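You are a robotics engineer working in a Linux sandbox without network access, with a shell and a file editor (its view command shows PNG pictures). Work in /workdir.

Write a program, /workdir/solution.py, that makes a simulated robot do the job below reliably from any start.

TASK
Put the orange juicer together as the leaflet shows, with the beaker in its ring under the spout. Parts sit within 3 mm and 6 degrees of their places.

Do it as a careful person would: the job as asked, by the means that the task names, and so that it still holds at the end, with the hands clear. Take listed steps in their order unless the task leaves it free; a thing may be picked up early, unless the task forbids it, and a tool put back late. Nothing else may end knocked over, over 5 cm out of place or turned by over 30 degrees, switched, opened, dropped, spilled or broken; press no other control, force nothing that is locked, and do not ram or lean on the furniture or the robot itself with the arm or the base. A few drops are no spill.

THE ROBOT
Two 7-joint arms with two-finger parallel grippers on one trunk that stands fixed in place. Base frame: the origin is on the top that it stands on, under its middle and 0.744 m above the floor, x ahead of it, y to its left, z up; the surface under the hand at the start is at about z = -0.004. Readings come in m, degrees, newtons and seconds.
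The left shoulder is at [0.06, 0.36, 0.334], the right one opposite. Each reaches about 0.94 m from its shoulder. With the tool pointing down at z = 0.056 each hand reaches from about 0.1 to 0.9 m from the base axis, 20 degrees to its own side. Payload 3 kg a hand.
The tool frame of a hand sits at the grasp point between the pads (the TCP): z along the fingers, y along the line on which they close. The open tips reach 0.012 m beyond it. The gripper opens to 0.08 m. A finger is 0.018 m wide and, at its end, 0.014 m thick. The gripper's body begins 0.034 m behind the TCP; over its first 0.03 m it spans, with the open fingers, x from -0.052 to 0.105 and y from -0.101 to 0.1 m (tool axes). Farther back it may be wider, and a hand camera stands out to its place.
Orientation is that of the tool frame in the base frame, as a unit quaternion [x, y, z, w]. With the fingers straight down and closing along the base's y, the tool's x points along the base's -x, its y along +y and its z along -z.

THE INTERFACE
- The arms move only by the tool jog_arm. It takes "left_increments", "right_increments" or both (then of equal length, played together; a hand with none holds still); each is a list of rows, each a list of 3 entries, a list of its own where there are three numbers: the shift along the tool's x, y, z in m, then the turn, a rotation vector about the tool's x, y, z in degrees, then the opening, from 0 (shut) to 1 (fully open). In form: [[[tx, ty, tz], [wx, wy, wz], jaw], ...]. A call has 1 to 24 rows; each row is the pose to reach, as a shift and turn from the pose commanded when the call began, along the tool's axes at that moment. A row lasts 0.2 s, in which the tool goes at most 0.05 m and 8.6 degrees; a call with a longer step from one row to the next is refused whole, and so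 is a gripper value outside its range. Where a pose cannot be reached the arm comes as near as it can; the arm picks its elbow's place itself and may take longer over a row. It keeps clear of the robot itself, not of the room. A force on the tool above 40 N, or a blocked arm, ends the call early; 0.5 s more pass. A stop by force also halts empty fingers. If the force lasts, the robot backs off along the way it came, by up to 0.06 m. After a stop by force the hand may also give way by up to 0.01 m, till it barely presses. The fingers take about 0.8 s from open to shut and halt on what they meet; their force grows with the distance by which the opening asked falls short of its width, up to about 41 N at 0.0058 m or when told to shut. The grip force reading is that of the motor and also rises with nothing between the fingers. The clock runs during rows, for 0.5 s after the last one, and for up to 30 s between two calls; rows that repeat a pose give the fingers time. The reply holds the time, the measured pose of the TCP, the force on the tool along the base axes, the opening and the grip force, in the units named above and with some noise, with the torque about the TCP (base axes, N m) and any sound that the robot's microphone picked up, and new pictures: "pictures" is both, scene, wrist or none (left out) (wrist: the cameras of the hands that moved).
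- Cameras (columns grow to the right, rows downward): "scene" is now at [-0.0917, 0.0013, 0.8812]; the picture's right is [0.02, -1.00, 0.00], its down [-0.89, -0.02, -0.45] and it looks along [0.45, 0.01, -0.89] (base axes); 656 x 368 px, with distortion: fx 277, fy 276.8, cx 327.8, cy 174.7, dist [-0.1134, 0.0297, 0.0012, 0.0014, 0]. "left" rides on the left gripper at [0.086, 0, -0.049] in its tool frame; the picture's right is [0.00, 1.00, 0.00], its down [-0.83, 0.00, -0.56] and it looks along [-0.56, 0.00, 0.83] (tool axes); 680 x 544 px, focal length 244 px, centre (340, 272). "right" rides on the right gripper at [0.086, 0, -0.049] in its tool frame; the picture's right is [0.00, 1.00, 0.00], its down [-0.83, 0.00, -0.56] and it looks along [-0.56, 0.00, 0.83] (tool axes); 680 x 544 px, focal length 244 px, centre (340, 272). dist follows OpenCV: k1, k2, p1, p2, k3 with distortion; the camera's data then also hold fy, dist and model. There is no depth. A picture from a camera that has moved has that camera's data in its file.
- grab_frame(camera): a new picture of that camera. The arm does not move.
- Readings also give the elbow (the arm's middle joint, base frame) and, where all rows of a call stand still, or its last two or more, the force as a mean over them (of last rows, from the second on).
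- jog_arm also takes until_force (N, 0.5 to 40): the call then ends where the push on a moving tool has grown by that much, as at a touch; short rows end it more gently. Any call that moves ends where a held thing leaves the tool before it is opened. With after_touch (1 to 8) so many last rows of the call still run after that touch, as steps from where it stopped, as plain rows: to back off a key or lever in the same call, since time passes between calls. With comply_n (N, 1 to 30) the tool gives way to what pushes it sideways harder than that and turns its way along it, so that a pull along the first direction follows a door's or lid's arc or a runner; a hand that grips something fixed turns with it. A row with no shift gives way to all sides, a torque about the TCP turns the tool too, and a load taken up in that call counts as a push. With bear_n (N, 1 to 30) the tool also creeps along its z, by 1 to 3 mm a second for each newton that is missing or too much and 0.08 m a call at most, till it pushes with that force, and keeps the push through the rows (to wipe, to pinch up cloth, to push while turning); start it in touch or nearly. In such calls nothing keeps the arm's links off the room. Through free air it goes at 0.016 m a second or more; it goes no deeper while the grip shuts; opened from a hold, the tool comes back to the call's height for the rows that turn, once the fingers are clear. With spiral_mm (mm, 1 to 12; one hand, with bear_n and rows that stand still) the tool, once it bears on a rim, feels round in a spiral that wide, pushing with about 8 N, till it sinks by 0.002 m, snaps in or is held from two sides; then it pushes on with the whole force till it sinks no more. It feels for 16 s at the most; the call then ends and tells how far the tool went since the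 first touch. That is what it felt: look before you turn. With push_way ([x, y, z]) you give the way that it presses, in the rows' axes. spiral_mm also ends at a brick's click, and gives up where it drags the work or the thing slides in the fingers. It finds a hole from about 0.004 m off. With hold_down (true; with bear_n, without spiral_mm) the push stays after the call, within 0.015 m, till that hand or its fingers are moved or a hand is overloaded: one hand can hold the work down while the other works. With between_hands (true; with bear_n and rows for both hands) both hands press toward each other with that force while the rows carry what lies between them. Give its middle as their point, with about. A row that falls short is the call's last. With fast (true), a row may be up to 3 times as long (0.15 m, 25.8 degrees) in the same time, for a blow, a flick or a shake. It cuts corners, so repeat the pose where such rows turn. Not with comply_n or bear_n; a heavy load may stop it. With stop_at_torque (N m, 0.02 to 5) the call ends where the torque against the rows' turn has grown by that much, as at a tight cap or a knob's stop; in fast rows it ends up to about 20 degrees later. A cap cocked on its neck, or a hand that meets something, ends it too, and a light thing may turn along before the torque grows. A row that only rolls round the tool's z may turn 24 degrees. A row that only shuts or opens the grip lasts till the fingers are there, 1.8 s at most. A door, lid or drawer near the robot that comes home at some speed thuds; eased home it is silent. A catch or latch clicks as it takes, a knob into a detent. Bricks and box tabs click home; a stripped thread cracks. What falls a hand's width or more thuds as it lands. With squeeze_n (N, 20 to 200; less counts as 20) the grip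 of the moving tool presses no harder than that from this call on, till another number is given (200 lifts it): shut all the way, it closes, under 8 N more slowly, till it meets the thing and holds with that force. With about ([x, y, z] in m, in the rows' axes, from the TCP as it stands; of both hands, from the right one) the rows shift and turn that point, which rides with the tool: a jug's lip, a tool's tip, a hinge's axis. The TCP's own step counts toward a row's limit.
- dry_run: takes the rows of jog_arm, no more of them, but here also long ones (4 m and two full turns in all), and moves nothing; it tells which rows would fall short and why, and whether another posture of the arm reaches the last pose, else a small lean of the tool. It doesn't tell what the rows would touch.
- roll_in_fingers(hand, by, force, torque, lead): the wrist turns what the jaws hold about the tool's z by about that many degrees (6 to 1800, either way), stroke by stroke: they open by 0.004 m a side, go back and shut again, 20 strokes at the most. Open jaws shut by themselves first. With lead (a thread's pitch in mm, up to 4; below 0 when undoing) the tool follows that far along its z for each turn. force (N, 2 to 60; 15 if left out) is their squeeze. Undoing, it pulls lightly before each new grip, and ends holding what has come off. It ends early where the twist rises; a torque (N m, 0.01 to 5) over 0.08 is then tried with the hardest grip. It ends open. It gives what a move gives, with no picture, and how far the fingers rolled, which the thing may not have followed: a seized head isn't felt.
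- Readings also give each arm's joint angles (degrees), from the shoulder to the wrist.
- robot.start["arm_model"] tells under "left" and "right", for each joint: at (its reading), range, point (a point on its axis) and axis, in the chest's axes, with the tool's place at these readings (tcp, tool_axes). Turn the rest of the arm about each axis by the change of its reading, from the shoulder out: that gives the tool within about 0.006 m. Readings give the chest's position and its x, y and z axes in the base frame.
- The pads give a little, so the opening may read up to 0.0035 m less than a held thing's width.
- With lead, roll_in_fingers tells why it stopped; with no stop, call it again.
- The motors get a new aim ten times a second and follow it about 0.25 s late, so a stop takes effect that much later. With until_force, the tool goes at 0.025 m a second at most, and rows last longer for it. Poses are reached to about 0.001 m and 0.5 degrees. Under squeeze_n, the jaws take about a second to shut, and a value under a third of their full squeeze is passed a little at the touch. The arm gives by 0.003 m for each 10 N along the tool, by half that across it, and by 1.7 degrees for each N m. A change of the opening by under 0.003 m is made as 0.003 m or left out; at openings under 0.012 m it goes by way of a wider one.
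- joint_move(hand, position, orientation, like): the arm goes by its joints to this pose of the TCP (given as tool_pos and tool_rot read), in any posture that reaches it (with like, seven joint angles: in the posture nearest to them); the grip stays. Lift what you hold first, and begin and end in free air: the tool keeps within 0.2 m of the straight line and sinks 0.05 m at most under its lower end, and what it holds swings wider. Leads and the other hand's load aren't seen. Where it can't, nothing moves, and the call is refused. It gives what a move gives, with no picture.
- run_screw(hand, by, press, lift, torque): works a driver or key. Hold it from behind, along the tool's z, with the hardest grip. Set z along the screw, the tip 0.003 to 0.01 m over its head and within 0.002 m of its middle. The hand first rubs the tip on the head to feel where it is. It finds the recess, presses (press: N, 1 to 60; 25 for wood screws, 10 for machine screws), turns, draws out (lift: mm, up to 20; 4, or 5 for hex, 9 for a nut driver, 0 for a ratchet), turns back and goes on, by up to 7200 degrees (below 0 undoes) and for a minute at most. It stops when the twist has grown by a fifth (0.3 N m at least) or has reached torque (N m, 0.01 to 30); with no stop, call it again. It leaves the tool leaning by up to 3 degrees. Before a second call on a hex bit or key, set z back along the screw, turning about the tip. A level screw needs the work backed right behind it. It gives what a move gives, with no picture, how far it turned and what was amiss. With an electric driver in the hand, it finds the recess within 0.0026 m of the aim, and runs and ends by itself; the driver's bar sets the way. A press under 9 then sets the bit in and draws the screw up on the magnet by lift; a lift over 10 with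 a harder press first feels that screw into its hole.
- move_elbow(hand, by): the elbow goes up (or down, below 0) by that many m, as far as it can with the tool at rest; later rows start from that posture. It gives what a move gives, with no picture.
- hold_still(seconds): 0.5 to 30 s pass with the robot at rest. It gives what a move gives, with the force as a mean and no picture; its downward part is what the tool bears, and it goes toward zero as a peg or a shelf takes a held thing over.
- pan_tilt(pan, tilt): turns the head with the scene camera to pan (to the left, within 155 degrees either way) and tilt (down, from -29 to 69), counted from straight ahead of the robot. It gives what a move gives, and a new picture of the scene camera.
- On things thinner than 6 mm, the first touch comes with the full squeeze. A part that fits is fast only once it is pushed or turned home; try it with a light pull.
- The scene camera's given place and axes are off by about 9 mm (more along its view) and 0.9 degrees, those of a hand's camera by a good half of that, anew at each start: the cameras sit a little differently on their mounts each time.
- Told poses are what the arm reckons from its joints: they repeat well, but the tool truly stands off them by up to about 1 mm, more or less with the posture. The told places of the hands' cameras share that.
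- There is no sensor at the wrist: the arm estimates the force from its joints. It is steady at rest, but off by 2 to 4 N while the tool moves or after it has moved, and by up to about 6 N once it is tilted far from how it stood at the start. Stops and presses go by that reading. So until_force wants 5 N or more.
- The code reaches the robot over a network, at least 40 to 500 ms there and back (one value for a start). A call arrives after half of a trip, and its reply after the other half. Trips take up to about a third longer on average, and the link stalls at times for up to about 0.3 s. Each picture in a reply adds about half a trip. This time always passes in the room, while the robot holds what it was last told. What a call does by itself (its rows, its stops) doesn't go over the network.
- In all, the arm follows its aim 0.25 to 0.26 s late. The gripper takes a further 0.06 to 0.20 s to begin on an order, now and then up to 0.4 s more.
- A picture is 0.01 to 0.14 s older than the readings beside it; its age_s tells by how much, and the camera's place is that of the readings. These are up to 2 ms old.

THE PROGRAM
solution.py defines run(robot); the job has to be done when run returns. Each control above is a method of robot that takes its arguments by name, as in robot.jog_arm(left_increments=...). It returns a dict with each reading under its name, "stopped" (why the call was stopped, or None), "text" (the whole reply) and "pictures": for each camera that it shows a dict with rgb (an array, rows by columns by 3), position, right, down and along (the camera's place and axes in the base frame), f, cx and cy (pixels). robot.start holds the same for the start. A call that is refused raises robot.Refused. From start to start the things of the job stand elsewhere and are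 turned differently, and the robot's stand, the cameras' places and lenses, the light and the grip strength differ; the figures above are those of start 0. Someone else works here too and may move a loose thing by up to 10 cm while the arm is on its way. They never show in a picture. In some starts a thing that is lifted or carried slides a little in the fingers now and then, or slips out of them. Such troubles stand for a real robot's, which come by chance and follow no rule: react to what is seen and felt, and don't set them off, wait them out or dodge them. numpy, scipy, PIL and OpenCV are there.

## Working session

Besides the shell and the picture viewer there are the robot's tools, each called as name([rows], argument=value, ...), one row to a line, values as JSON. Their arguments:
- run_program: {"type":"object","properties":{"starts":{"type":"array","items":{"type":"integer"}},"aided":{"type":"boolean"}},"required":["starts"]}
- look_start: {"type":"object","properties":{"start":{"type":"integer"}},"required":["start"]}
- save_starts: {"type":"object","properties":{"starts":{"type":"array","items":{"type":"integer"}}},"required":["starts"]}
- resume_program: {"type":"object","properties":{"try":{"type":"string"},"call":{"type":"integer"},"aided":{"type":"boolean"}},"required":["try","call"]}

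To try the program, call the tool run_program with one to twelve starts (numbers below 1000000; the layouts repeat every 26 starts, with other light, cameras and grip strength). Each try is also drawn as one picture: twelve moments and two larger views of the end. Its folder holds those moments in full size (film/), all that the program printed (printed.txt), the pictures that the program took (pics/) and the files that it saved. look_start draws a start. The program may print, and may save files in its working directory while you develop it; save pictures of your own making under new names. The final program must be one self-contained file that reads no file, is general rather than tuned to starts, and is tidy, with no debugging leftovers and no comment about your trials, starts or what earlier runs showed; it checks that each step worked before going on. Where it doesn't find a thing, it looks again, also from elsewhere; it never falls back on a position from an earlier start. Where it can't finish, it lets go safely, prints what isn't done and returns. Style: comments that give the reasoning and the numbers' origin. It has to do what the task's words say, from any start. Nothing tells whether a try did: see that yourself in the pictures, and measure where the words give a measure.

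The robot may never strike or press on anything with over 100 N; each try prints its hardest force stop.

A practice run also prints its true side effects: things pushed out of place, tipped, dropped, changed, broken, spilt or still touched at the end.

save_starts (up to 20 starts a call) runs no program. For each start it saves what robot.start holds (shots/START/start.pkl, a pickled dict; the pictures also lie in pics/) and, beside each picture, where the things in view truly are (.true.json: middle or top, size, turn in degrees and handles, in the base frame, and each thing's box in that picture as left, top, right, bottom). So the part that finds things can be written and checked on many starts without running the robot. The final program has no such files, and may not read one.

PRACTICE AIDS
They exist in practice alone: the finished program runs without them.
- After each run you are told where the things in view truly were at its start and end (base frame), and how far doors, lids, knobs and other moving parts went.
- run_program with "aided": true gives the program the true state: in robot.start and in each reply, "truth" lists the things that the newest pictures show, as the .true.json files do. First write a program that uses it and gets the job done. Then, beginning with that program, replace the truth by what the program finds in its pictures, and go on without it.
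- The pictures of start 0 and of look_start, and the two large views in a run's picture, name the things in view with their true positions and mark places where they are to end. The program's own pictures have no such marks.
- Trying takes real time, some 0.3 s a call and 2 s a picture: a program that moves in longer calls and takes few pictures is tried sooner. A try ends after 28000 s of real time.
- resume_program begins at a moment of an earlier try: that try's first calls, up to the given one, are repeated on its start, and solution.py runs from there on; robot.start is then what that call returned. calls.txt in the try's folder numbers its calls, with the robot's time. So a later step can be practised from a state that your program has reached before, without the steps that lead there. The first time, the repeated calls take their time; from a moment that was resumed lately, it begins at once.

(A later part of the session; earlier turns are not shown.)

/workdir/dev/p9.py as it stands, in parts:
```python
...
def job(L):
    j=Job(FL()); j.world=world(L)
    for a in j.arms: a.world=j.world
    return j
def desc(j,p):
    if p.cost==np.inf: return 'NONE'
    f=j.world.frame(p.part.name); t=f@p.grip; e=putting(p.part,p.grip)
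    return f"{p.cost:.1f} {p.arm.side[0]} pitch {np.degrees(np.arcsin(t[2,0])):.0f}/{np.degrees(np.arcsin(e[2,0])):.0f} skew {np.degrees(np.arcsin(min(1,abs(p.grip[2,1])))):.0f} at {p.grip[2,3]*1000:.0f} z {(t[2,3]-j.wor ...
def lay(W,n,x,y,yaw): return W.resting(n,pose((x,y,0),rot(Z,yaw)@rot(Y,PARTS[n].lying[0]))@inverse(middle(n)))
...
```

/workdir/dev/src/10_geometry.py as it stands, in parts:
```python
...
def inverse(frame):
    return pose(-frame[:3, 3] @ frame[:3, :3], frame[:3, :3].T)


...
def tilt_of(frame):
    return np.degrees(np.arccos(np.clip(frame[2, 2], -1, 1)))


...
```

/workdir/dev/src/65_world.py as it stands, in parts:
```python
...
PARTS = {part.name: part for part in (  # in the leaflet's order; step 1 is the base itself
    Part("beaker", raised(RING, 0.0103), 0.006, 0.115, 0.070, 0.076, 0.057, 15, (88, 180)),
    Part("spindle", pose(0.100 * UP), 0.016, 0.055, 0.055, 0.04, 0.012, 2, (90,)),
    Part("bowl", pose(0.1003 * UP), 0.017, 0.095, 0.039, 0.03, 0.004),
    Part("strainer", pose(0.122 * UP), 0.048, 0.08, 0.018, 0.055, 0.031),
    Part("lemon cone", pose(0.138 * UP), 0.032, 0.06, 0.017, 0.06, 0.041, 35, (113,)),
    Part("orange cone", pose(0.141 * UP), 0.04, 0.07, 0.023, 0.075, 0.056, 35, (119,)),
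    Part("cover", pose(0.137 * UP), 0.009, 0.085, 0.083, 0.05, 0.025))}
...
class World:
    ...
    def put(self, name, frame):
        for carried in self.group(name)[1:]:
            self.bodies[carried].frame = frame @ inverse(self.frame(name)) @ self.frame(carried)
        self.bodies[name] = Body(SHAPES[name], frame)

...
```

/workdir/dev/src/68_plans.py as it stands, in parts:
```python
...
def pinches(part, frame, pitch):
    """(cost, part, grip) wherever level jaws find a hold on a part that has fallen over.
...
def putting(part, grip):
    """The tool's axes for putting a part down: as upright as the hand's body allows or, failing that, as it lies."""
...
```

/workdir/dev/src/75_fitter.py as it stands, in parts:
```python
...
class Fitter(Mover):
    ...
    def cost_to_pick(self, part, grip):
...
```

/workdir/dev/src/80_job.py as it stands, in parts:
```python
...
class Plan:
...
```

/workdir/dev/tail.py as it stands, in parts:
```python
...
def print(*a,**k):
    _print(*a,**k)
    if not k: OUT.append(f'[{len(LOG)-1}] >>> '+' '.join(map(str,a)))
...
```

```bash
cd /workdir/dev; export OMP_NUM_THREADS=1; cat > p10.py <<'E'
from p9 import *
j=job(1); W=j.world
for k in list(W.bodies):
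    if k not in('leaflet',): del W.bodies[k]
for n in ('spindle','orange cone','lemon cone','beaker'):
    f=lay(W,n,0.35,0,150); W.put(n,f)
    for pitch in range(-60,61,10):
        for c,pp,g in pinches(PARTS[n],f,pitch):
            e=putting(pp,g)
            if tilt_of(e@inverse(g))<45: print(n[:3],f'{c:.1f}',desc(j,Plan(min(99,j.arms[0].cost_to_pick(pp,g)),j.arms[0],pp,g)),f'| r {j.arms[1].cost_to_pick(pp,g):.1f}')
    del W.bodies[n]
E
python3 p10.py
```

```text
spi 0.0 99.0 l pitch -60/30 skew 0 at 35 z 14 w 14/34 end 0 | r inf
spi 0.4 99.0 l pitch -60/30 skew 0 at 35 z 14 w 14/34 end 0 | r inf
spi 0.0 99.0 l pitch -60/30 skew 0 at 60 z 14 w 14/34 end 0 | r inf
spi 0.4 99.0 l pitch -60/30 skew 0 at 60 z 14 w 14/34 end 0 | r inf
spi 0.0 99.0 l pitch -50/40 skew 0 at 35 z 15 w 14/34 end 0 | r inf
spi 0.4 99.0 l pitch -50/40 skew 0 at 35 z 15 w 14/34 end 0 | r inf
spi 0.0 99.0 l pitch -50/40 skew 0 at 60 z 15 w 14/34 end 0 | r inf
spi 0.4 99.0 l pitch -50/40 skew 0 at 60 z 15 w 14/34 end 0 | r inf
spi 0.0 99.0 l pitch -40/50 skew 0 at 26 z 15 w 14/34 end 0 | r inf
spi 0.4 99.0 l pitch -40/50 skew 0 at 26 z 15 w 14/34 end 0 | r inf
spi 0.0 99.0 l pitch -40/50 skew 0 at 35 z 15 w 14/34 end 0 | r inf
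spi 0.4 99.0 l pitch -40/50 skew 0 at 35 z 15 w 14/34 end 0 | r inf
spi 0.0 99.0 l pitch -40/50 skew 0 at 60 z 15 w 14/34 end 0 | r inf
spi 0.4 99.0 l pitch -40/50 skew 0 at 60 z 15 w 14/34 end 0 | r inf
spi 0.0 3.5 l pitch -30/58 skew 0 at 26 z 15 w 14/34 end 2 | r 3.1
spi 0.4 3.5 l pitch -30/58 skew 0 at 26 z 15 w 14/34 end 2 | r 3.1
spi 0.0 3.5 l pitch -30/60 skew 0 at 35 z 15 w 14/34 end 0 | r 3.2
spi 0.4 3.5 l pitch -30/60 skew 0 at 35 z 15 w 14/34 end 0 | r 3.2
spi 0.0 3.5 l pitch -30/60 skew 0 at 60 z 15 w 14/34 end 0 | r 3.4
spi 0.4 3.5 l pitch -30/60 skew 0 at 60 z 15 w 14/34 end 0 | r 3.4
spi 0.0 3.8 l pitch -20/70 skew 0 at 60 z 15 w 14/34 end 0 | r 2.8
spi 0.4 3.8 l pitch -20/70 skew 0 at 60 z 15 w 14/34 end 0 | r 2.8
spi 0.0 2.8 l pitch 40/-50 skew 0 at 60 z 15 w 14/34 end 0 | r 2.4
spi 0.4 2.8 l pitch 40/-50 skew 0 at 60 z 15 w 14/34 end 0 | r 2.4
spi 0.0 2.9 l pitch 50/-39 skew 0 at 35 z 15 w 14/34 end 1 | r 2.6
spi 0.4 2.9 l pitch 50/-39 skew 0 at 35 z 15 w 14/34 end 1 | r 2.6
spi 0.0 2.8 l pitch 50/-40 skew 0 at 60 z 15 w 14/34 end 0 | r 2.6
spi 0.4 2.8 l pitch 50/-40 skew 0 at 60 z 15 w 14/34 end 0 | r 2.6
spi 0.0 99.0 l pitch 60/-30 skew 0 at 35 z 14 w 14/34 end 0 | r inf
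spi 0.4 99.0 l pitch 60/-30 skew 0 at 35 z 14 w 14/34 end 0 | r inf
spi 0.0 99.0 l pitch 60/-30 skew 0 at 60 z 14 w 14/34 end 0 | r inf
spi 0.4 99.0 l pitch 60/-30 skew 0 at 60 z 14 w 14/34 end 0 | r inf
ora 1.1 99.0 l pitch -60/62 skew 26 at 18 z 26 w 60/80 end 26 | r inf
ora 0.5 99.0 l pitch -60/58 skew 13 at 19 z 26 w 58/80 end 13 | r inf
ora 0.1 99.0 l pitch -60/54 skew 0 at 20 z 26 w 57/78 end 5 | r inf
ora 0.5 99.0 l pitch -60/58 skew 13 at 19 z 26 w 58/80 end 13 | r inf
ora 1.1 99.0 l pitch -60/62 skew 26 at 18 z 26 w 60/80 end 26 | r inf
ora 1.5 99.0 l pitch -60/59 skew 26 at 15 z 32 w 60/80 end 26 | r inf
ora 0.9 99.0 l pitch -60/56 skew 13 at 16 z 32 w 59/79 end 14 | r inf
ora 0.4 99.0 l pitch -60/53 skew 0 at 17 z 32 w 58/78 end 6 | r inf
ora 0.9 99.0 l pitch -60/56 skew 13 at 16 z 32 w 59/79 end 14 | r inf
ora 1.5 99.0 l pitch -60/59 skew 26 at 15 z 32 w 60/80 end 26 | r inf
ora 3.5 99.0 l pitch -60/51 skew 13 at 7 z 51 w 55/79 end 16 | r inf
ora 3.4 99.0 l pitch -60/49 skew 0 at 7 z 51 w 50/78 end 10 | r inf
ora 3.5 99.0 l pitch -60/51 skew 13 at 7 z 51 w 55/79 end 16 | r inf
ora 1.3 99.0 l pitch -60/63 skew 26 at 23 z 23 w 60/80 end 26 | r inf
ora 0.5 99.0 l pitch -60/60 skew 13 at 26 z 23 w 57/80 end 13 | r inf
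ora 0.6 99.0 l pitch -60/58 skew 0 at 27 z 23 w 55/78 end 1 | r inf
ora 0.5 99.0 l pitch -60/60 skew 13 at 26 z 23 w 57/80 end 13 | r inf
ora 1.3 99.0 l pitch -60/63 skew 26 at 23 z 23 w 60/80 end 26 | r inf
ora 1.5 99.0 l pitch -60/63 skew 26 at 20 z 29 w 60/80 end 26 | r inf
ora 0.9 99.0 l pitch -60/60 skew 13 at 23 z 29 w 57/80 end 13 | r inf
ora 0.9 99.0 l pitch -60/57 skew 0 at 24 z 29 w 57/78 end 2 | r inf
ora 0.9 99.0 l pitch -60/60 skew 13 at 23 z 29 w 57/80 end 13 | r inf
ora 1.5 99.0 l pitch -60/63 skew 26 at 20 z 29 w 60/80 end 26 | r inf
ora 3.4 99.0 l pitch -60/57 skew 26 at 11 z 48 w 56/80 end 26 | r inf
ora 5.0 99.0 l pitch -60/55 skew 13 at 13 z 48 w 50/79 end 14 | r inf
ora 3.4 99.0 l pitch -60/53 skew 0 at 14 z 48 w 52/78 end 6 | r inf
ora 5.0 99.0 l pitch -60/55 skew 13 at 13 z 48 w 50/79 end 14 | r inf
ora 3.4 99.0 l pitch -60/57 skew 26 at 11 z 48 w 56/80 end 26 | r inf
ora 4.9 99.0 l pitch -60/63 skew 26 at 40 z 14 w 46/80 end 26 | r inf
ora 4.1 99.0 l pitch -60/60 skew 13 at 44 z 14 w 42/77 end 13 | r inf
ora 1.8 99.0 l pitch -60/59 skew 0 at 45 z 14 w 42/70 end 0 | r inf
ora 4.1 99.0 l pitch -60/60 skew 13 at 44 z 14 w 42/77 end 13 | r inf
ora 4.9 99.0 l pitch -60/63 skew 26 at 40 z 14 w 46/80 end 26 | r inf
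ora 5.0 99.0 l pitch -60/63 skew 26 at 37 z 20 w 50/80 end 26 | r inf
ora 2.5 99.0 l pitch -60/60 skew 13 at 41 z 20 w 48/74 end 13 | r inf
ora 2.2 99.0 l pitch -60/59 skew 0 at 42 z 20 w 46/70 end 0 | r inf
ora 2.5 99.0 l pitch -60/60 skew 13 at 41 z 20 w 48/74 end 13 | r inf
ora 5.0 99.0 l pitch -60/63 skew 26 at 37 z 20 w 50/80 end 26 | r inf
ora 6.0 99.0 l pitch -60/63 skew 26 at 27 z 39 w 48/79 end 26 | r inf
ora 6.6 99.0 l pitch -60/60 skew 13 at 32 z 39 w 42/73 end 13 | r inf
ora 5.6 99.0 l pitch -60/59 skew 0 at 33 z 39 w 40/70 end 0 | r inf
ora 6.6 99.0 l pitch -60/60 skew 13 at 32 z 39 w 42/73 end 13 | r inf
ora 6.0 99.0 l pitch -60/63 skew 26 at 27 z 39 w 48/79 end 26 | r inf
ora 1.1 99.0 l pitch -50/62 skew 26 at 18 z 26 w 60/80 end 28 | r inf
ora 0.7 99.0 l pitch -50/59 skew 13 at 19 z 26 w 58/80 end 17 | r inf
ora 0.1 99.0 l pitch -50/57 skew 0 at 20 z 26 w 57/78 end 12 | r inf
ora 0.7 99.0 l pitch -50/59 skew 13 at 19 z 26 w 58/80 end 17 | r inf
ora 1.1 99.0 l pitch -50/62 skew 26 at 18 z 26 w 60/80 end 28 | r inf
ora 1.5 99.0 l pitch -50/60 skew 26 at 15 z 32 w 60/80 end 29 | r inf
ora 0.9 99.0 l pitch -50/58 skew 13 at 16 z 32 w 59/79 end 18 | r inf
ora 0.4 99.0 l pitch -50/56 skew 0 at 17 z 32 w 58/78 end 13 | r inf
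ora 0.9 99.0 l pitch -50/58 skew 13 at 16 z 32 w 59/79 end 18 | r inf
ora 1.5 99.0 l pitch -50/60 skew 26 at 15 z 32 w 60/80 end 29 | r inf
ora 3.5 99.0 l pitch -50/54 skew 13 at 7 z 51 w 53/80 end 20 | r 4.2
ora 3.4 3.4 l pitch -50/53 skew 0 at 7 z 51 w 52/78 end 16 | r 5.5
ora 3.5 3.9 l pitch -50/54 skew 13 at 7 z 51 w 53/80 end 20 | r inf
ora 2.2 99.0 l pitch -50/67 skew 26 at 24 z 23 w 59/80 end 26 | r inf
ora 0.5 99.0 l pitch -50/64 skew 13 at 26 z 23 w 56/80 end 14 | r inf
ora 0.6 99.0 l pitch -50/61 skew 0 at 27 z 23 w 55/78 end 8 | r inf
ora 0.5 99.0 l pitch -50/64 skew 13 at 26 z 23 w 56/80 end 14 | r inf
ora 2.2 99.0 l pitch -50/67 skew 26 at 24 z 23 w 59/80 end 26 | r inf
ora 1.5 99.0 l pitch -50/65 skew 26 at 20 z 29 w 60/80 end 27 | r inf
ora 0.9 99.0 l pitch -50/62 skew 13 at 23 z 29 w 58/79 end 15 | r inf
ora 0.9 99.0 l pitch -50/60 skew 0 at 24 z 29 w 57/78 end 9 | r inf
ora 0.9 99.0 l pitch -50/62 skew 13 at 23 z 29 w 58/79 end 15 | r inf
ora 1.5 99.0 l pitch -50/65 skew 26 at 20 z 29 w 60/80 end 27 | r inf
ora 4.6 99.0 l pitch -50/60 skew 26 at 11 z 48 w 55/80 end 29 | r inf
ora 3.5 99.0 l pitch -50/58 skew 13 at 14 z 48 w 53/80 end 18 | r inf
ora 3.4 99.0 l pitch -50/57 skew 0 at 14 z 48 w 52/78 end 12 | r inf
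ora 3.5 99.0 l pitch -50/58 skew 13 at 14 z 48 w 53/80 end 18 | r inf
ora 4.6 99.0 l pitch -50/60 skew 26 at 11 z 48 w 55/80 end 29 | r inf
ora 4.9 99.0 l pitch -50/70 skew 26 at 40 z 15 w 46/80 end 26 | r inf
ora 4.1 99.0 l pitch -50/70 skew 13 at 43 z 15 w 42/76 end 13 | r inf
ora 1.8 99.0 l pitch -50/69 skew 0 at 44 z 15 w 42/70 end 0 | r inf
ora 4.1 99.0 l pitch -50/70 skew 13 at 43 z 15 w 42/76 end 13 | r inf
ora 4.9 99.0 l pitch -50/70 skew 26 at 40 z 15 w 46/80 end 26 | r inf
ora 5.0 99.0 l pitch -50/70 skew 26 at 37 z 20 w 50/80 end 26 | r inf
ora 4.5 99.0 l pitch -50/70 skew 13 at 41 z 20 w 46/74 end 13 | r inf
ora 2.2 99.0 l pitch -50/69 skew 0 at 42 z 20 w 42/70 end 0 | r inf
ora 4.5 99.0 l pitch -50/70 skew 13 at 41 z 20 w 46/74 end 13 | r inf
ora 5.0 99.0 l pitch -50/70 skew 26 at 37 z 20 w 50/80 end 26 | r inf
ora 6.0 99.0 l pitch -50/70 skew 26 at 27 z 39 w 48/79 end 26 | r inf
ora 6.6 99.0 l pitch -50/69 skew 13 at 32 z 39 w 42/73 end 13 | r inf
ora 5.6 99.0 l pitch -50/66 skew 0 at 33 z 39 w 42/70 end 3 | r inf
ora 6.6 99.0 l pitch -50/69 skew 13 at 32 z 39 w 42/73 end 13 | r inf
ora 6.0 99.0 l pitch -50/70 skew 26 at 27 z 39 w 48/79 end 26 | r inf
ora 1.1 99.0 l pitch -40/63 skew 26 at 18 z 26 w 60/80 end 32 | r inf
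ora 0.5 99.0 l pitch -40/61 skew 13 at 19 z 26 w 58/80 end 23 | r inf
ora 0.1 99.0 l pitch -40/60 skew 0 at 20 z 26 w 57/78 end 19 | r inf
ora 0.5 99.0 l pitch -40/61 skew 13 at 19 z 26 w 58/80 end 23 | r inf
ora 1.1 99.0 l pitch -40/63 skew 26 at 18 z 26 w 60/80 end 32 | r inf
ora 1.5 4.6 l pitch -40/62 skew 26 at 15 z 32 w 60/80 end 33 | r 3.9
ora 0.9 4.9 l pitch -40/60 skew 13 at 16 z 32 w 59/79 end 24 | r 5.4
ora 0.4 3.8 l pitch -40/59 skew 0 at 17 z 32 w 58/78 end 20 | r 8.8
ora 0.9 4.3 l pitch -40/60 skew 13 at 16 z 32 w 59/79 end 24 | r inf
ora 1.5 99.0 l pitch -40/62 skew 26 at 15 z 32 w 60/80 end 33 | r 6.6
ora 4.4 2.5 l pitch -40/60 skew 26 at 6 z 51 w 54/80 end 34 | r 2.2
ora 3.7 2.9 l pitch -40/58 skew 13 at 7 z 51 w 52/79 end 25 | r 3.6
ora 3.4 2.5 l pitch -40/57 skew 0 at 7 z 51 w 52/78 end 22 | r 3.7
ora 3.7 2.4 l pitch -40/58 skew 13 at 7 z 51 w 52/79 end 25 | r 3.0
ora 4.4 5.6 l pitch -40/60 skew 26 at 6 z 51 w 54/80 end 34 | r 4.9
ora 2.1 99.0 l pitch -40/68 skew 26 at 24 z 23 w 58/80 end 30 | r inf
ora 0.5 99.0 l pitch -40/65 skew 13 at 26 z 23 w 56/80 end 20 | r inf
ora 0.6 99.0 l pitch -40/64 skew 0 at 27 z 23 w 55/78 end 15 | r inf
ora 0.5 99.0 l pitch -40/65 skew 13 at 26 z 23 w 56/80 end 20 | r inf
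ora 2.1 99.0 l pitch -40/68 skew 26 at 24 z 23 w 58/80 end 30 | r inf
ora 1.5 99.0 l pitch -40/66 skew 26 at 20 z 29 w 60/80 end 30 | r inf
ora 0.9 99.0 l pitch -40/64 skew 13 at 23 z 29 w 57/80 end 20 | r inf
ora 0.9 99.0 l pitch -40/63 skew 0 at 24 z 29 w 55/78 end 16 | r inf
ora 0.9 99.0 l pitch -40/64 skew 13 at 23 z 29 w 57/80 end 20 | r inf
ora 1.5 99.0 l pitch -40/66 skew 26 at 20 z 29 w 60/80 end 30 | r inf
ora 4.6 2.6 l pitch -40/63 skew 26 at 11 z 48 w 54/80 end 32 | r 2.3
ora 3.7 3.0 l pitch -40/62 skew 13 at 13 z 48 w 52/79 end 22 | r 3.7
ora 3.4 2.5 l pitch -40/61 skew 0 at 14 z 48 w 52/78 end 18 | r 3.9
ora 3.7 2.7 l pitch -40/62 skew 13 at 13 z 48 w 52/79 end 22 | r 3.2
ora 4.6 6.1 l pitch -40/63 skew 26 at 11 z 48 w 54/80 end 32 | r 6.0
ora 4.9 99.0 l pitch -40/70 skew 26 at 40 z 15 w 46/80 end 29 | r inf
ora 4.1 99.0 l pitch -40/70 skew 13 at 43 z 15 w 42/76 end 16 | r inf
ora 1.8 99.0 l pitch -40/70 skew 0 at 44 z 15 w 42/70 end 9 | r inf
ora 4.1 99.0 l pitch -40/70 skew 13 at 43 z 15 w 42/76 end 16 | r inf
ora 4.9 99.0 l pitch -40/70 skew 26 at 40 z 15 w 46/80 end 29 | r inf
ora 5.0 99.0 l pitch -40/70 skew 26 at 37 z 20 w 49/80 end 29 | r inf
ora 4.5 99.0 l pitch -40/70 skew 13 at 41 z 20 w 46/74 end 16 | r inf
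ora 2.2 99.0 l pitch -40/70 skew 0 at 42 z 20 w 42/70 end 9 | r inf
ora 4.5 99.0 l pitch -40/70 skew 13 at 41 z 20 w 46/74 end 16 | r inf
ora 5.0 99.0 l pitch -40/70 skew 26 at 37 z 20 w 49/80 end 29 | r inf
ora 4.6 3.2 l pitch -40/70 skew 26 at 27 z 39 w 50/77 end 29 | r 2.5
ora 6.6 3.6 l pitch -40/70 skew 13 at 31 z 39 w 41/72 end 16 | r 3.1
ora 5.6 2.6 l pitch -40/70 skew 0 at 33 z 39 w 42/70 end 9 | r inf
ora 6.6 3.2 l pitch -40/70 skew 13 at 31 z 39 w 41/72 end 16 | r inf
ora 4.6 99.0 l pitch -40/70 skew 26 at 27 z 39 w 50/77 end 29 | r inf
ora 0.5 2.6 l pitch -30/63 skew 13 at 19 z 26 w 58/80 end 30 | r 2.5
ora 0.1 2.4 l pitch -30/62 skew 0 at 20 z 26 w 57/78 end 27 | r 2.0
ora 0.5 2.7 l pitch -30/63 skew 13 at 19 z 26 w 58/80 end 30 | r 2.2
ora 0.9 2.4 l pitch -30/62 skew 13 at 16 z 32 w 58/79 end 31 | r 2.3
ora 0.4 2.2 l pitch -30/62 skew 0 at 17 z 32 w 58/78 end 27 | r 1.8
ora 0.9 2.5 l pitch -30/62 skew 13 at 16 z 32 w 58/79 end 31 | r 2.0
ora 3.7 2.1 l pitch -30/62 skew 13 at 7 z 51 w 52/79 end 31 | r 1.9
ora 3.4 2.1 l pitch -30/61 skew 0 at 7 z 51 w 52/78 end 28 | r 1.6
ora 3.7 2.4 l pitch -30/62 skew 13 at 7 z 51 w 52/79 end 31 | r 1.7
ora 2.1 2.3 l pitch -30/69 skew 26 at 24 z 23 w 58/80 end 35 | r 2.5
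ora 0.5 2.7 l pitch -30/67 skew 13 at 26 z 23 w 56/80 end 26 | r 2.8
ora 0.6 2.5 l pitch -30/66 skew 0 at 27 z 23 w 55/78 end 23 | r 2.1
ora 0.5 2.7 l pitch -30/67 skew 13 at 26 z 23 w 56/80 end 26 | r 2.3
ora 2.1 2.9 l pitch -30/69 skew 26 at 24 z 23 w 58/80 end 35 | r 2.9
ora 0.9 2.5 l pitch -30/66 skew 13 at 23 z 29 w 57/80 end 27 | r 2.5
ora 0.9 2.3 l pitch -30/66 skew 0 at 24 z 29 w 55/78 end 23 | r 1.9
ora 0.9 2.6 l pitch -30/66 skew 13 at 23 z 29 w 57/80 end 27 | r 2.1
ora 3.7 2.2 l pitch -30/65 skew 13 at 13 z 48 w 52/79 end 28 | r 2.0
ora 3.4 2.0 l pitch -30/65 skew 0 at 14 z 48 w 52/78 end 24 | r 1.6
ora 3.7 2.4 l pitch -30/65 skew 13 at 13 z 48 w 52/79 end 28 | r 1.7
ora 4.8 3.4 l pitch -30/70 skew 26 at 40 z 15 w 46/80 end 34 | r 3.3
ora 4.1 3.8 l pitch -30/70 skew 13 at 43 z 15 w 40/74 end 24 | r 4.7
ora 1.9 3.4 l pitch -30/70 skew 0 at 44 z 15 w 39/70 end 19 | r 3.3
ora 4.1 3.6 l pitch -30/70 skew 13 at 43 z 15 w 40/74 end 24 | r 3.4
ora 4.8 4.1 l pitch -30/70 skew 26 at 40 z 15 w 46/80 end 34 | r 4.1
ora 5.3 2.5 l pitch -30/70 skew 26 at 38 z 20 w 46/80 end 34 | r 2.5
ora 4.5 2.9 l pitch -30/70 skew 13 at 41 z 20 w 42/76 end 24 | r 3.8
ora 2.2 2.6 l pitch -30/70 skew 0 at 42 z 20 w 42/70 end 19 | r 2.4
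ora 4.5 2.8 l pitch -30/70 skew 13 at 41 z 20 w 42/76 end 24 | r 2.4
ora 5.3 3.2 l pitch -30/70 skew 26 at 38 z 20 w 46/80 end 34 | r 3.2
ora 4.6 1.9 l pitch -30/70 skew 26 at 27 z 39 w 50/77 end 34 | r 2.2
ora 5.1 2.3 l pitch -30/70 skew 13 at 31 z 39 w 45/72 end 24 | r 2.3
ora 5.0 2.4 l pitch -30/70 skew 0 at 33 z 39 w 43/70 end 19 | r 1.7
ora 5.1 2.4 l pitch -30/70 skew 13 at 31 z 39 w 45/72 end 24 | r 1.8
ora 4.6 2.3 l pitch -30/70 skew 26 at 27 z 39 w 50/77 end 34 | r 2.3
ora 0.4 1.8 l pitch -20/64 skew 0 at 17 z 32 w 58/78 end 35 | r 1.3
ora 3.4 1.4 l pitch -20/65 skew 0 at 7 z 51 w 50/78 end 34 | r 1.2
ora 0.9 1.7 l pitch -20/69 skew 13 at 23 z 29 w 57/80 end 33 | r 1.6
ora 0.9 2.0 l pitch -20/68 skew 0 at 24 z 29 w 55/78 end 31 | r 1.5
ora 0.9 2.0 l pitch -20/69 skew 13 at 23 z 29 w 57/80 end 33 | r 1.5
ora 3.5 1.4 l pitch -20/69 skew 13 at 14 z 48 w 53/80 end 33 | r 1.4
ora 3.4 1.5 l pitch -20/68 skew 0 at 14 z 48 w 52/78 end 31 | r 1.2
ora 3.5 1.6 l pitch -20/69 skew 13 at 14 z 48 w 53/80 end 33 | r 1.2
ora 4.5 2.1 l pitch -20/70 skew 13 at 41 z 20 w 42/76 end 32 | r 1.9
ora 2.2 2.5 l pitch -20/70 skew 0 at 42 z 20 w 42/70 end 29 | r 1.8
ora 4.5 2.4 l pitch -20/70 skew 13 at 41 z 20 w 42/76 end 32 | r 1.9
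ora 5.1 1.5 l pitch -20/70 skew 13 at 32 z 39 w 43/73 end 32 | r 1.5
ora 5.0 1.8 l pitch -20/70 skew 0 at 33 z 39 w 43/70 end 29 | r 1.3
ora 5.1 1.7 l pitch -20/70 skew 13 at 32 z 39 w 43/73 end 32 | r 1.3
ora 1.8 2.8 l pitch 40/-49 skew 0 at 44 z 15 w 42/70 end 30 | r 2.4
ora 4.1 2.7 l pitch 40/-49 skew 13 at 43 z 15 w 42/76 end 33 | r 2.8
ora 4.1 5.1 l pitch 40/-49 skew 13 at 43 z 15 w 42/76 end 33 | r 2.4
ora 2.2 2.0 l pitch 40/-49 skew 0 at 42 z 20 w 42/70 end 30 | r 1.6
ora 4.5 1.9 l pitch 40/-49 skew 13 at 41 z 20 w 46/74 end 33 | r 1.9
ora 4.5 4.1 l pitch 40/-49 skew 13 at 41 z 20 w 46/74 end 33 | r 1.5
< truncated lines 219-445 >
...tch -30/70 skew 0 at 33 z 18 w 32/58 end 13 | r 2.4
lem 2.6 2.8 l pitch -30/70 skew 14 at 32 z 18 w 34/62 end 19 | r 2.5
lem 5.3 3.3 l pitch -30/70 skew 27 at 29 z 18 w 38/80 end 31 | r 3.3
lem 8.3 2.3 l pitch -30/69 skew 14 at 25 z 37 w 27/61 end 20 | r 2.3
lem 7.7 2.3 l pitch -30/68 skew 0 at 26 z 37 w 24/58 end 15 | r 1.7
lem 8.3 2.3 l pitch -30/69 skew 14 at 25 z 37 w 27/61 end 20 | r 1.8
lem 0.0 2.3 l pitch -20/59 skew 0 at 16 z 20 w 42/74 end 34 | r 1.8
lem 0.4 2.1 l pitch -20/60 skew 0 at 13 z 26 w 42/74 end 33 | r 1.6
lem 3.4 1.5 l pitch -20/62 skew 0 at 6 z 45 w 47/74 end 31 | r 1.2
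lem 0.7 2.2 l pitch -20/63 skew 14 at 20 z 18 w 41/78 end 33 | r 2.0
lem 0.6 2.5 l pitch -20/63 skew 0 at 21 z 18 w 40/74 end 30 | r 1.9
lem 0.7 2.4 l pitch -20/63 skew 14 at 20 z 18 w 41/78 end 33 | r 2.0
lem 1.0 1.9 l pitch -20/64 skew 14 at 18 z 24 w 41/78 end 32 | r 1.7
lem 0.4 2.2 l pitch -20/63 skew 0 at 19 z 24 w 41/74 end 30 | r 1.6
lem 1.0 2.2 l pitch -20/64 skew 14 at 18 z 24 w 41/78 end 32 | r 1.8
lem 5.7 1.4 l pitch -20/65 skew 14 at 10 z 43 w 41/70 end 32 | r 1.4
lem 5.1 1.6 l pitch -20/64 skew 0 at 11 z 43 w 32/74 end 29 | r 1.2
lem 5.7 1.7 l pitch -20/65 skew 14 at 10 z 43 w 41/70 end 32 | r 1.3
lem 2.2 3.2 l pitch -20/70 skew 14 at 34 z 15 w 34/62 end 27 | r 2.9
lem 2.2 3.6 l pitch -20/70 skew 0 at 35 z 15 w 32/58 end 23 | r 2.8
lem 2.2 3.4 l pitch -20/70 skew 14 at 34 z 15 w 34/62 end 27 | r 2.9
lem 2.6 2.2 l pitch -20/70 skew 14 at 32 z 18 w 34/62 end 27 | r 2.0
lem 2.6 2.6 l pitch -20/70 skew 0 at 33 z 18 w 32/58 end 23 | r 1.8
lem 2.6 2.4 l pitch -20/70 skew 14 at 32 z 18 w 34/62 end 27 | r 2.0
lem 8.3 1.5 l pitch -20/70 skew 14 at 25 z 37 w 27/61 end 27 | r 1.5
lem 7.7 1.8 l pitch -20/70 skew 0 at 26 z 37 w 26/58 end 23 | r 1.3
lem 8.3 1.7 l pitch -20/70 skew 14 at 25 z 37 w 27/61 end 27 | r 1.3
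lem 5.1 0.9 l pitch -10/68 skew 0 at 11 z 43 w 32/74 end 35 | r 0.9
lem 2.6 1.6 l pitch -10/70 skew 0 at 33 z 18 w 32/58 end 33 | r 1.4
lem 7.7 1.0 l pitch -10/70 skew 0 at 26 z 37 w 26/58 end 33 | r 0.9
lem 7.7 1.4 l pitch 30/-48 skew 0 at 26 z 37 w 24/58 end 35 | r 1.0
lem 0.4 1.8 l pitch 40/-39 skew 0 at 19 z 24 w 42/74 end 34 | r 1.4
lem 5.1 1.5 l pitch 40/-40 skew 0 at 11 z 43 w 44/74 end 33 | r 1.1
lem 2.2 2.8 l pitch 40/-45 skew 0 at 34 z 15 w 32/58 end 28 | r 2.4
lem 2.2 2.7 l pitch 40/-45 skew 14 at 33 z 15 w 34/62 end 32 | r 2.9
lem 2.2 5.1 l pitch 40/-45 skew 14 at 33 z 15 w 34/62 end 32 | r 2.4
lem 2.6 2.0 l pitch 40/-45 skew 0 at 33 z 18 w 35/58 end 28 | r 1.6
lem 2.6 1.9 l pitch 40/-45 skew 14 at 32 z 18 w 36/62 end 32 | r 2.0
lem 2.6 4.2 l pitch 40/-45 skew 14 at 32 z 18 w 36/62 end 32 | r 1.6
lem 7.7 1.5 l pitch 40/-45 skew 0 at 26 z 37 w 24/58 end 28 | r 1.1
lem 9.4 1.4 l pitch 40/-45 skew 14 at 25 z 37 w 26/60 end 32 | r 1.6
lem 9.4 2.9 l pitch 40/-45 skew 14 at 25 z 37 w 26/60 end 32 | r 1.0
lem 0.0 2.0 l pitch 50/-35 skew 0 at 16 z 20 w 42/74 end 28 | r 1.7
lem 0.6 1.9 l pitch 50/-35 skew 14 at 14 z 20 w 49/76 end 32 | r 2.2
lem 0.6 99.0 l pitch 50/-35 skew 14 at 14 z 20 w 49/76 end 32 | r 1.7
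lem 0.4 1.8 l pitch 50/-35 skew 0 at 13 z 26 w 54/74 end 28 | r 1.5
lem 0.9 1.7 l pitch 50/-35 skew 14 at 12 z 26 w 49/76 end 32 | r 1.9
lem 0.9 99.0 l pitch 50/-35 skew 14 at 12 z 26 w 49/76 end 32 | r 1.6
lem 5.1 1.5 l pitch 50/-36 skew 0 at 6 z 45 w 44/74 end 27 | r 1.3
lem 6.4 1.4 l pitch 50/-36 skew 14 at 5 z 45 w 44/75 end 31 | r 1.9
lem 6.4 99.0 l pitch 50/-36 skew 14 at 5 z 45 w 44/75 end 31 | r 1.1
lem 0.1 2.1 l pitch 50/-37 skew 0 at 21 z 18 w 41/74 end 26 | r 1.8
lem 0.9 2.0 l pitch 50/-37 skew 14 at 20 z 18 w 42/77 end 30 | r 2.3
lem 0.9 99.0 l pitch 50/-37 skew 14 at 20 z 18 w 42/77 end 30 | r 1.8
lem 0.4 1.9 l pitch 50/-37 skew 0 at 19 z 24 w 42/74 end 26 | r 1.6
lem 0.9 1.8 l pitch 50/-38 skew 14 at 17 z 24 w 49/70 end 29 | r 2.0
lem 0.9 99.0 l pitch 50/-38 skew 14 at 17 z 24 w 49/70 end 29 | r 1.6
lem 5.1 1.5 l pitch 50/-37 skew 0 at 11 z 43 w 41/74 end 26 | r 1.3
lem 5.7 1.4 l pitch 50/-38 skew 14 at 10 z 43 w 40/69 end 29 | r 1.9
lem 5.7 99.0 l pitch 50/-38 skew 14 at 10 z 43 w 40/69 end 29 | r 1.2
lem 2.2 2.9 l pitch 50/-43 skew 0 at 35 z 15 w 32/58 end 20 | r 2.6
lem 2.2 2.8 l pitch 50/-44 skew 14 at 33 z 15 w 36/62 end 24 | r 3.2
lem 2.5 2.7 l pitch 50/-44 skew 27 at 30 z 15 w 39/80 end 35 | r 2.7
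lem 2.5 99.0 l pitch 50/-44 skew 27 at 30 z 15 w 39/80 end 35 | r 2.6
lem 2.2 99.0 l pitch 50/-44 skew 14 at 33 z 15 w 36/62 end 24 | r 2.6
lem 2.6 2.0 l pitch 50/-43 skew 0 at 33 z 18 w 35/58 end 20 | r 1.8
lem 2.6 1.9 l pitch 50/-44 skew 14 at 32 z 18 w 36/62 end 24 | r 2.3
lem 2.8 1.9 l pitch 50/-44 skew 27 at 29 z 18 w 39/80 end 35 | r 1.9
lem 2.8 99.0 l pitch 50/-44 skew 27 at 29 z 18 w 39/80 end 35 | r 1.8
lem 2.6 99.0 l pitch 50/-44 skew 14 at 32 z 18 w 36/62 end 24 | r 1.8
lem 8.9 1.5 l pitch 50/-43 skew 0 at 26 z 37 w 23/58 end 20 | r 1.3
lem 8.3 1.4 l pitch 50/-43 skew 14 at 25 z 37 w 24/61 end 25 | r 1.3
lem 7.6 1.4 l pitch 50/-44 skew 27 at 19 z 37 w 40/71 end 35 | r 1.3
lem 7.6 99.0 l pitch 50/-44 skew 27 at 19 z 37 w 40/71 end 35 | r 1.3
lem 8.3 99.0 l pitch 50/-43 skew 14 at 25 z 37 w 24/61 end 25 | r 1.2
lem 0.0 99.0 l pitch 60/-33 skew 0 at 16 z 20 w 42/74 end 20 | r inf
lem 0.6 99.0 l pitch 60/-34 skew 14 at 14 z 20 w 49/76 end 24 | r inf
lem 0.9 99.0 l pitch 60/-36 skew 27 at 13 z 20 w 50/70 end 34 | r inf
lem 0.9 99.0 l pitch 60/-36 skew 27 at 13 z 20 w 50/70 end 34 | r inf
lem 0.6 99.0 l pitch 60/-34 skew 14 at 14 z 20 w 49/76 end 24 | r inf
lem 0.4 3.1 l pitch 60/-33 skew 0 at 13 z 26 w 54/74 end 20 | r 3.0
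lem 0.9 3.0 l pitch 60/-34 skew 14 at 12 z 26 w 49/76 end 24 | r 3.2
lem 1.3 3.1 l pitch 60/-35 skew 27 at 11 z 26 w 50/70 end 34 | r 3.0
lem 1.3 99.0 l pitch 60/-35 skew 27 at 11 z 26 w 50/70 end 34 | r 2.9
lem 0.9 99.0 l pitch 60/-34 skew 14 at 12 z 26 w 49/76 end 24 | r 2.9
lem 6.4 1.4 l pitch 60/-33 skew 14 at 5 z 45 w 43/74 end 25 | r 2.1
lem 6.4 99.0 l pitch 60/-33 skew 14 at 5 z 45 w 43/74 end 25 | r 1.4
lem 0.1 99.0 l pitch 60/-36 skew 0 at 21 z 18 w 41/74 end 17 | r inf
lem 0.7 99.0 l pitch 60/-36 skew 14 at 20 z 18 w 42/76 end 22 | r inf
lem 0.9 99.0 l pitch 60/-38 skew 27 at 17 z 18 w 50/70 end 32 | r inf
lem 0.9 99.0 l pitch 60/-38 skew 27 at 17 z 18 w 50/70 end 32 | r inf
lem 0.7 99.0 l pitch 60/-36 skew 14 at 20 z 18 w 42/76 end 22 | r inf
lem 0.4 3.8 l pitch 60/-35 skew 0 at 19 z 24 w 42/74 end 18 | r 3.8
lem 0.9 3.8 l pitch 60/-36 skew 14 at 17 z 24 w 49/70 end 22 | r 3.9
lem 1.3 3.9 l pitch 60/-37 skew 27 at 15 z 24 w 50/70 end 33 | r 3.8
lem 1.3 99.0 l pitch 60/-37 skew 27 at 15 z 24 w 50/70 end 33 | r 3.7
lem 0.9 99.0 l pitch 60/-36 skew 14 at 17 z 24 w 49/70 end 22 | r 3.6
lem 7.4 1.6 l pitch 60/-35 skew 0 at 11 z 43 w 38/74 end 18 | r 1.4
lem 4.8 1.5 l pitch 60/-35 skew 14 at 10 z 43 w 41/70 end 23 | r 2.3
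lem 5.8 1.5 l pitch 60/-36 skew 27 at 7 z 43 w 41/72 end 34 | r 1.5
lem 5.8 99.0 l pitch 60/-36 skew 27 at 7 z 43 w 41/72 end 34 | r 1.5
lem 4.8 99.0 l pitch 60/-35 skew 14 at 10 z 43 w 41/70 end 23 | r 1.4
lem 2.2 99.0 l pitch 60/-42 skew 0 at 35 z 14 w 35/58 end 11 | r inf
lem 2.2 99.0 l pitch 60/-43 skew 14 at 34 z 14 w 36/62 end 17 | r inf
lem 2.5 99.0 l pitch 60/-44 skew 27 at 30 z 14 w 39/80 end 30 | r inf
lem 2.5 99.0 l pitch 60/-44 skew 27 at 30 z 14 w 39/80 end 30 | r inf
lem 2.2 99.0 l pitch 60/-43 skew 14 at 34 z 14 w 36/62 end 17 | r inf
lem 2.6 99.0 l pitch 60/-42 skew 0 at 33 z 18 w 35/58 end 11 | r inf
lem 2.6 99.0 l pitch 60/-43 skew 14 at 32 z 18 w 36/62 end 17 | r inf
lem 2.8 99.0 l pitch 60/-44 skew 27 at 29 z 18 w 41/80 end 30 | r inf
lem 2.8 99.0 l pitch 60/-44 skew 27 at 29 z 18 w 41/80 end 30 | r inf
lem 2.6 99.0 l pitch 60/-43 skew 14 at 32 z 18 w 36/62 end 17 | r inf
lem 8.9 1.8 l pitch 60/-40 skew 0 at 26 z 37 w 23/58 end 13 | r 1.7
lem 8.3 1.7 l pitch 60/-41 skew 14 at 25 z 37 w 24/61 end 19 | r 2.5
lem 7.5 2.1 l pitch 60/-42 skew 27 at 19 z 37 w 40/72 end 31 | r 1.9
lem 7.5 99.0 l pitch 60/-42 skew 27 at 19 z 37 w 40/72 end 31 | r 1.7
lem 8.3 99.0 l pitch 60/-41 skew 14 at 25 z 37 w 24/61 end 19 | r 1.6
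bea 1.3 99.0 l pitch -60/28 skew 15 at 64 z 29 w 62/80 end 15 | r inf
bea 0.0 99.0 l pitch -60/28 skew 0 at 64 z 29 w 58/78 end 0 | r inf
bea 1.3 99.0 l pitch -60/28 skew 15 at 64 z 29 w 62/80 end 15 | r inf
bea 1.7 99.0 l pitch -60/28 skew 15 at 64 z 35 w 62/80 end 15 | r inf
bea 0.4 99.0 l pitch -60/28 skew 0 at 64 z 35 w 58/78 end 0 | r inf
bea 1.7 99.0 l pitch -60/28 skew 15 at 64 z 35 w 62/80 end 15 | r inf
bea 4.5 99.0 l pitch -60/28 skew 15 at 64 z 54 w 52/80 end 15 | r inf
bea 5.1 99.0 l pitch -60/28 skew 0 at 65 z 54 w 44/78 end 0 | r inf
bea 4.5 99.0 l pitch -60/28 skew 15 at 64 z 54 w 52/80 end 15 | r inf
bea 1.3 99.0 l pitch -50/38 skew 15 at 64 z 29 w 62/80 end 15 | r inf
bea 0.0 99.0 l pitch -50/38 skew 0 at 64 z 29 w 58/78 end 0 | r inf
bea 1.3 99.0 l pitch -50/38 skew 15 at 64 z 29 w 62/80 end 15 | r inf
bea 1.7 99.0 l pitch -50/38 skew 15 at 64 z 35 w 62/80 end 15 | r inf
bea 0.4 99.0 l pitch -50/38 skew 0 at 64 z 35 w 58/78 end 0 | r inf
bea 1.7 99.0 l pitch -50/38 skew 15 at 64 z 35 w 62/80 end 15 | r inf
bea 5.9 99.0 l pitch -50/38 skew 15 at 65 z 54 w 49/80 end 15 | r 3.1
bea 3.4 2.6 l pitch -50/38 skew 0 at 65 z 54 w 50/78 end 0 | r 4.4
bea 5.9 3.1 l pitch -50/38 skew 15 at 65 z 54 w 49/80 end 15 | r inf
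bea 5.6 2.9 l pitch -40/48 skew 15 at 39 z 53 w 47/80 end 15 | r 3.5
bea 3.4 2.4 l pitch -40/48 skew 0 at 38 z 53 w 48/76 end 0 | r 3.6
bea 5.6 2.4 l pitch -40/48 skew 15 at 39 z 53 w 47/80 end 15 | r 2.6
bea 1.3 99.0 l pitch -40/48 skew 15 at 64 z 29 w 62/80 end 15 | r inf
bea 0.0 99.0 l pitch -40/48 skew 0 at 64 z 29 w 58/78 end 0 | r inf
bea 1.3 99.0 l pitch -40/48 skew 15 at 64 z 29 w 62/80 end 15 | r inf
bea 1.7 4.4 l pitch -40/48 skew 15 at 64 z 35 w 62/80 end 15 | r 3.5
bea 0.4 3.1 l pitch -40/48 skew 0 at 64 z 35 w 58/78 end 0 | r inf
bea 1.7 3.3 l pitch -40/48 skew 15 at 64 z 35 w 62/80 end 15 | r 8.0
bea 4.8 2.9 l pitch -40/48 skew 15 at 65 z 54 w 52/80 end 15 | r 2.5
bea 3.4 2.7 l pitch -40/48 skew 0 at 65 z 54 w 50/78 end 0 | r 5.3
bea 4.8 2.8 l pitch -40/48 skew 15 at 65 z 54 w 52/80 end 15 | r 6.1
bea 6.5 2.1 l pitch -30/58 skew 15 at 28 z 52 w 47/80 end 15 | r 1.8
bea 3.4 2.1 l pitch -30/58 skew 0 at 29 z 52 w 47/76 end 0 | r 1.6
bea 6.5 2.4 l pitch -30/58 skew 15 at 28 z 52 w 47/80 end 15 | r 1.7
bea 6.7 2.1 l pitch -30/58 skew 15 at 38 z 53 w 47/80 end 15 | r 1.9
bea 3.4 2.0 l pitch -30/58 skew 0 at 38 z 53 w 48/76 end 0 | r 1.6
bea 6.7 2.4 l pitch -30/58 skew 15 at 38 z 53 w 47/80 end 15 | r 1.7
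bea 1.3 2.6 l pitch -30/58 skew 15 at 64 z 29 w 62/80 end 15 | r 2.8
bea 0.0 2.7 l pitch -30/58 skew 0 at 64 z 29 w 58/78 end 0 | r 2.0
bea 1.3 2.5 l pitch -30/58 skew 15 at 64 z 29 w 62/80 end 15 | r 2.0
bea 1.7 2.4 l pitch -30/58 skew 15 at 64 z 35 w 62/80 end 15 | r 2.4
bea 0.4 2.5 l pitch -30/58 skew 0 at 64 z 35 w 58/78 end 0 | r 1.7
bea 1.7 2.3 l pitch -30/58 skew 15 at 64 z 35 w 62/80 end 15 | r 1.7
bea 4.8 2.2 l pitch -30/58 skew 15 at 65 z 54 w 52/80 end 15 | r 2.1
bea 5.1 2.5 l pitch -30/58 skew 0 at 65 z 54 w 44/78 end 0 | r 1.6
bea 4.8 2.3 l pitch -30/58 skew 15 at 65 z 54 w 52/80 end 15 | r 1.7
bea 5.1 1.4 l pitch -20/63 skew 0 at 29 z 52 w 42/76 end 5 | r 1.2
bea 5.8 1.4 l pitch -20/68 skew 15 at 39 z 53 w 49/80 end 15 | r 1.4
bea 5.1 1.4 l pitch -20/68 skew 0 at 38 z 53 w 43/76 end 0 | r 1.2
bea 5.8 1.6 l pitch -20/68 skew 15 at 39 z 53 w 49/80 end 15 | r 1.2
bea 1.7 1.6 l pitch -20/68 skew 15 at 64 z 35 w 62/80 end 15 | r 1.6
bea 0.4 1.8 l pitch -20/68 skew 0 at 64 z 35 w 58/78 end 0 | r 1.3
bea 1.7 1.8 l pitch -20/68 skew 15 at 64 z 35 w 62/80 end 15 | r 1.3
bea 6.1 1.4 l pitch -20/68 skew 15 at 65 z 54 w 50/80 end 15 | r 1.5
bea 3.4 1.7 l pitch -20/68 skew 0 at 65 z 54 w 50/78 end 0 | r 1.2
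bea 6.1 1.7 l pitch -20/68 skew 15 at 65 z 54 w 50/80 end 15 | r 1.2
bea 5.1 0.8 l pitch -10/67 skew 0 at 29 z 52 w 42/76 end 11 | r 0.9
bea 0.4 0.9 l pitch -10/70 skew 0 at 38 z 34 w 56/76 end 8 | r 0.9
bea 3.4 0.8 l pitch -10/70 skew 0 at 38 z 53 w 48/76 end 8 | r 0.9
bea 0.0 1.2 l pitch -10/70 skew 0 at 64 z 29 w 58/78 end 8 | r 1.1
bea 0.4 1.0 l pitch -10/70 skew 0 at 64 z 35 w 58/78 end 8 | r 0.9
bea 3.4 0.9 l pitch -10/70 skew 0 at 65 z 54 w 50/78 end 8 | r 0.9
bea 0.4 1.3 l pitch 20/-58 skew 0 at 64 z 35 w 58/78 end 10 | r 0.9
bea 3.4 1.3 l pitch 20/-59 skew 0 at 65 z 54 w 50/78 end 9 | r 0.9
bea 3.4 1.4 l pitch 30/-46 skew 0 at 38 z 53 w 48/76 end 12 | r 1.0
bea 0.0 1.7 l pitch 30/-55 skew 0 at 64 z 29 w 58/78 end 3 | r 1.2
bea 1.3 1.5 l pitch 30/-58 skew 15 at 64 z 29 w 62/80 end 15 | r 1.4
bea 1.3 1.8 l pitch 30/-58 skew 15 at 64 z 29 w 62/80 end 15 | r 1.1
bea 0.4 1.5 l pitch 30/-56 skew 0 at 64 z 35 w 58/78 end 2 | r 1.0
bea 1.7 1.3 l pitch 30/-58 skew 15 at 64 z 35 w 62/80 end 15 | r 1.1
bea 1.7 1.6 l pitch 30/-58 skew 15 at 64 z 35 w 62/80 end 15 | r 0.9
bea 5.1 1.4 l pitch 30/-56 skew 0 at 65 z 54 w 44/78 end 2 | r 1.0
bea 4.8 1.3 l pitch 30/-58 skew 15 at 65 z 54 w 52/80 end 15 | r 1.2
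bea 4.8 1.6 l pitch 30/-58 skew 15 at 65 z 54 w 52/80 end 15 | r 0.9
bea 3.4 1.5 l pitch 40/-43 skew 0 at 38 z 53 w 48/76 end 5 | r 1.0
bea 0.0 1.7 l pitch 40/-48 skew 0 at 64 z 29 w 58/78 end 0 | r 1.3
bea 1.3 1.6 l pitch 40/-48 skew 15 at 64 z 29 w 62/80 end 15 | r 1.3
bea 1.3 3.4 l pitch 40/-48 skew 15 at 64 z 29 w 62/80 end 15 | r 1.2
bea 0.4 1.5 l pitch 40/-48 skew 0 at 64 z 35 w 58/78 end 0 | r 1.1
bea 1.7 1.4 l pitch 40/-48 skew 15 at 64 z 35 w 62/80 end 15 | r 1.5
bea 1.7 3.0 l pitch 40/-48 skew 15 at 64 z 35 w 62/80 end 15 | r 1.0
bea 3.4 1.5 l pitch 40/-48 skew 0 at 65 z 54 w 50/78 end 0 | r 1.1
bea 4.8 1.4 l pitch 40/-48 skew 15 at 65 z 54 w 52/80 end 15 | r 1.3
bea 4.8 2.3 l pitch 40/-48 skew 15 at 65 z 54 w 52/80 end 15 | r 1.0
bea 0.0 1.7 l pitch 50/-38 skew 0 at 64 z 29 w 58/78 end 0 | r 1.4
bea 1.3 1.6 l pitch 50/-38 skew 15 at 64 z 29 w 62/80 end 15 | r 1.6
bea 1.3 99.0 l pitch 50/-38 skew 15 at 64 z 29 w 62/80 end 15 | r 1.4
bea 0.4 1.6 l pitch 50/-38 skew 0 at 64 z 35 w 58/78 end 0 | r 1.2
bea 1.7 1.4 l pitch 50/-38 skew 15 at 64 z 35 w 62/80 end 15 | r 1.2
bea 1.7 99.0 l pitch 50/-38 skew 15 at 64 z 35 w 62/80 end 15 | r 1.2
bea 3.4 1.5 l pitch 50/-38 skew 0 at 65 z 54 w 50/78 end 0 | r 1.1
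bea 5.9 1.4 l pitch 50/-38 skew 15 at 65 z 54 w 49/80 end 15 | r 1.5
bea 5.9 99.0 l pitch 50/-38 skew 15 at 65 z 54 w 49/80 end 15 | r 1.1
bea 0.0 2.1 l pitch 60/-28 skew 0 at 64 z 29 w 58/78 end 0 | r 2.0
bea 1.3 2.1 l pitch 60/-28 skew 15 at 64 z 29 w 62/80 end 15 | r 2.1
bea 1.3 99.0 l pitch 60/-28 skew 15 at 64 z 29 w 62/80 end 15 | r 1.9
bea 0.4 1.9 l pitch 60/-28 skew 0 at 64 z 35 w 58/78 end 0 | r 1.7
bea 1.7 1.8 l pitch 60/-28 skew 15 at 64 z 35 w 62/80 end 15 | r 2.4
bea 1.7 99.0 l pitch 60/-28 skew 15 at 64 z 35 w 62/80 end 15 | r 1.7
bea 5.1 1.5 l pitch 60/-28 skew 0 at 65 z 54 w 44/78 end 0 | r 1.2
bea 4.5 1.4 l pitch 60/-28 skew 15 at 64 z 54 w 52/80 end 15 | r 1.7
bea 4.5 99.0 l pitch 60/-28 skew 15 at 64 z 54 w 52/80 end 15 | r 1.3
```

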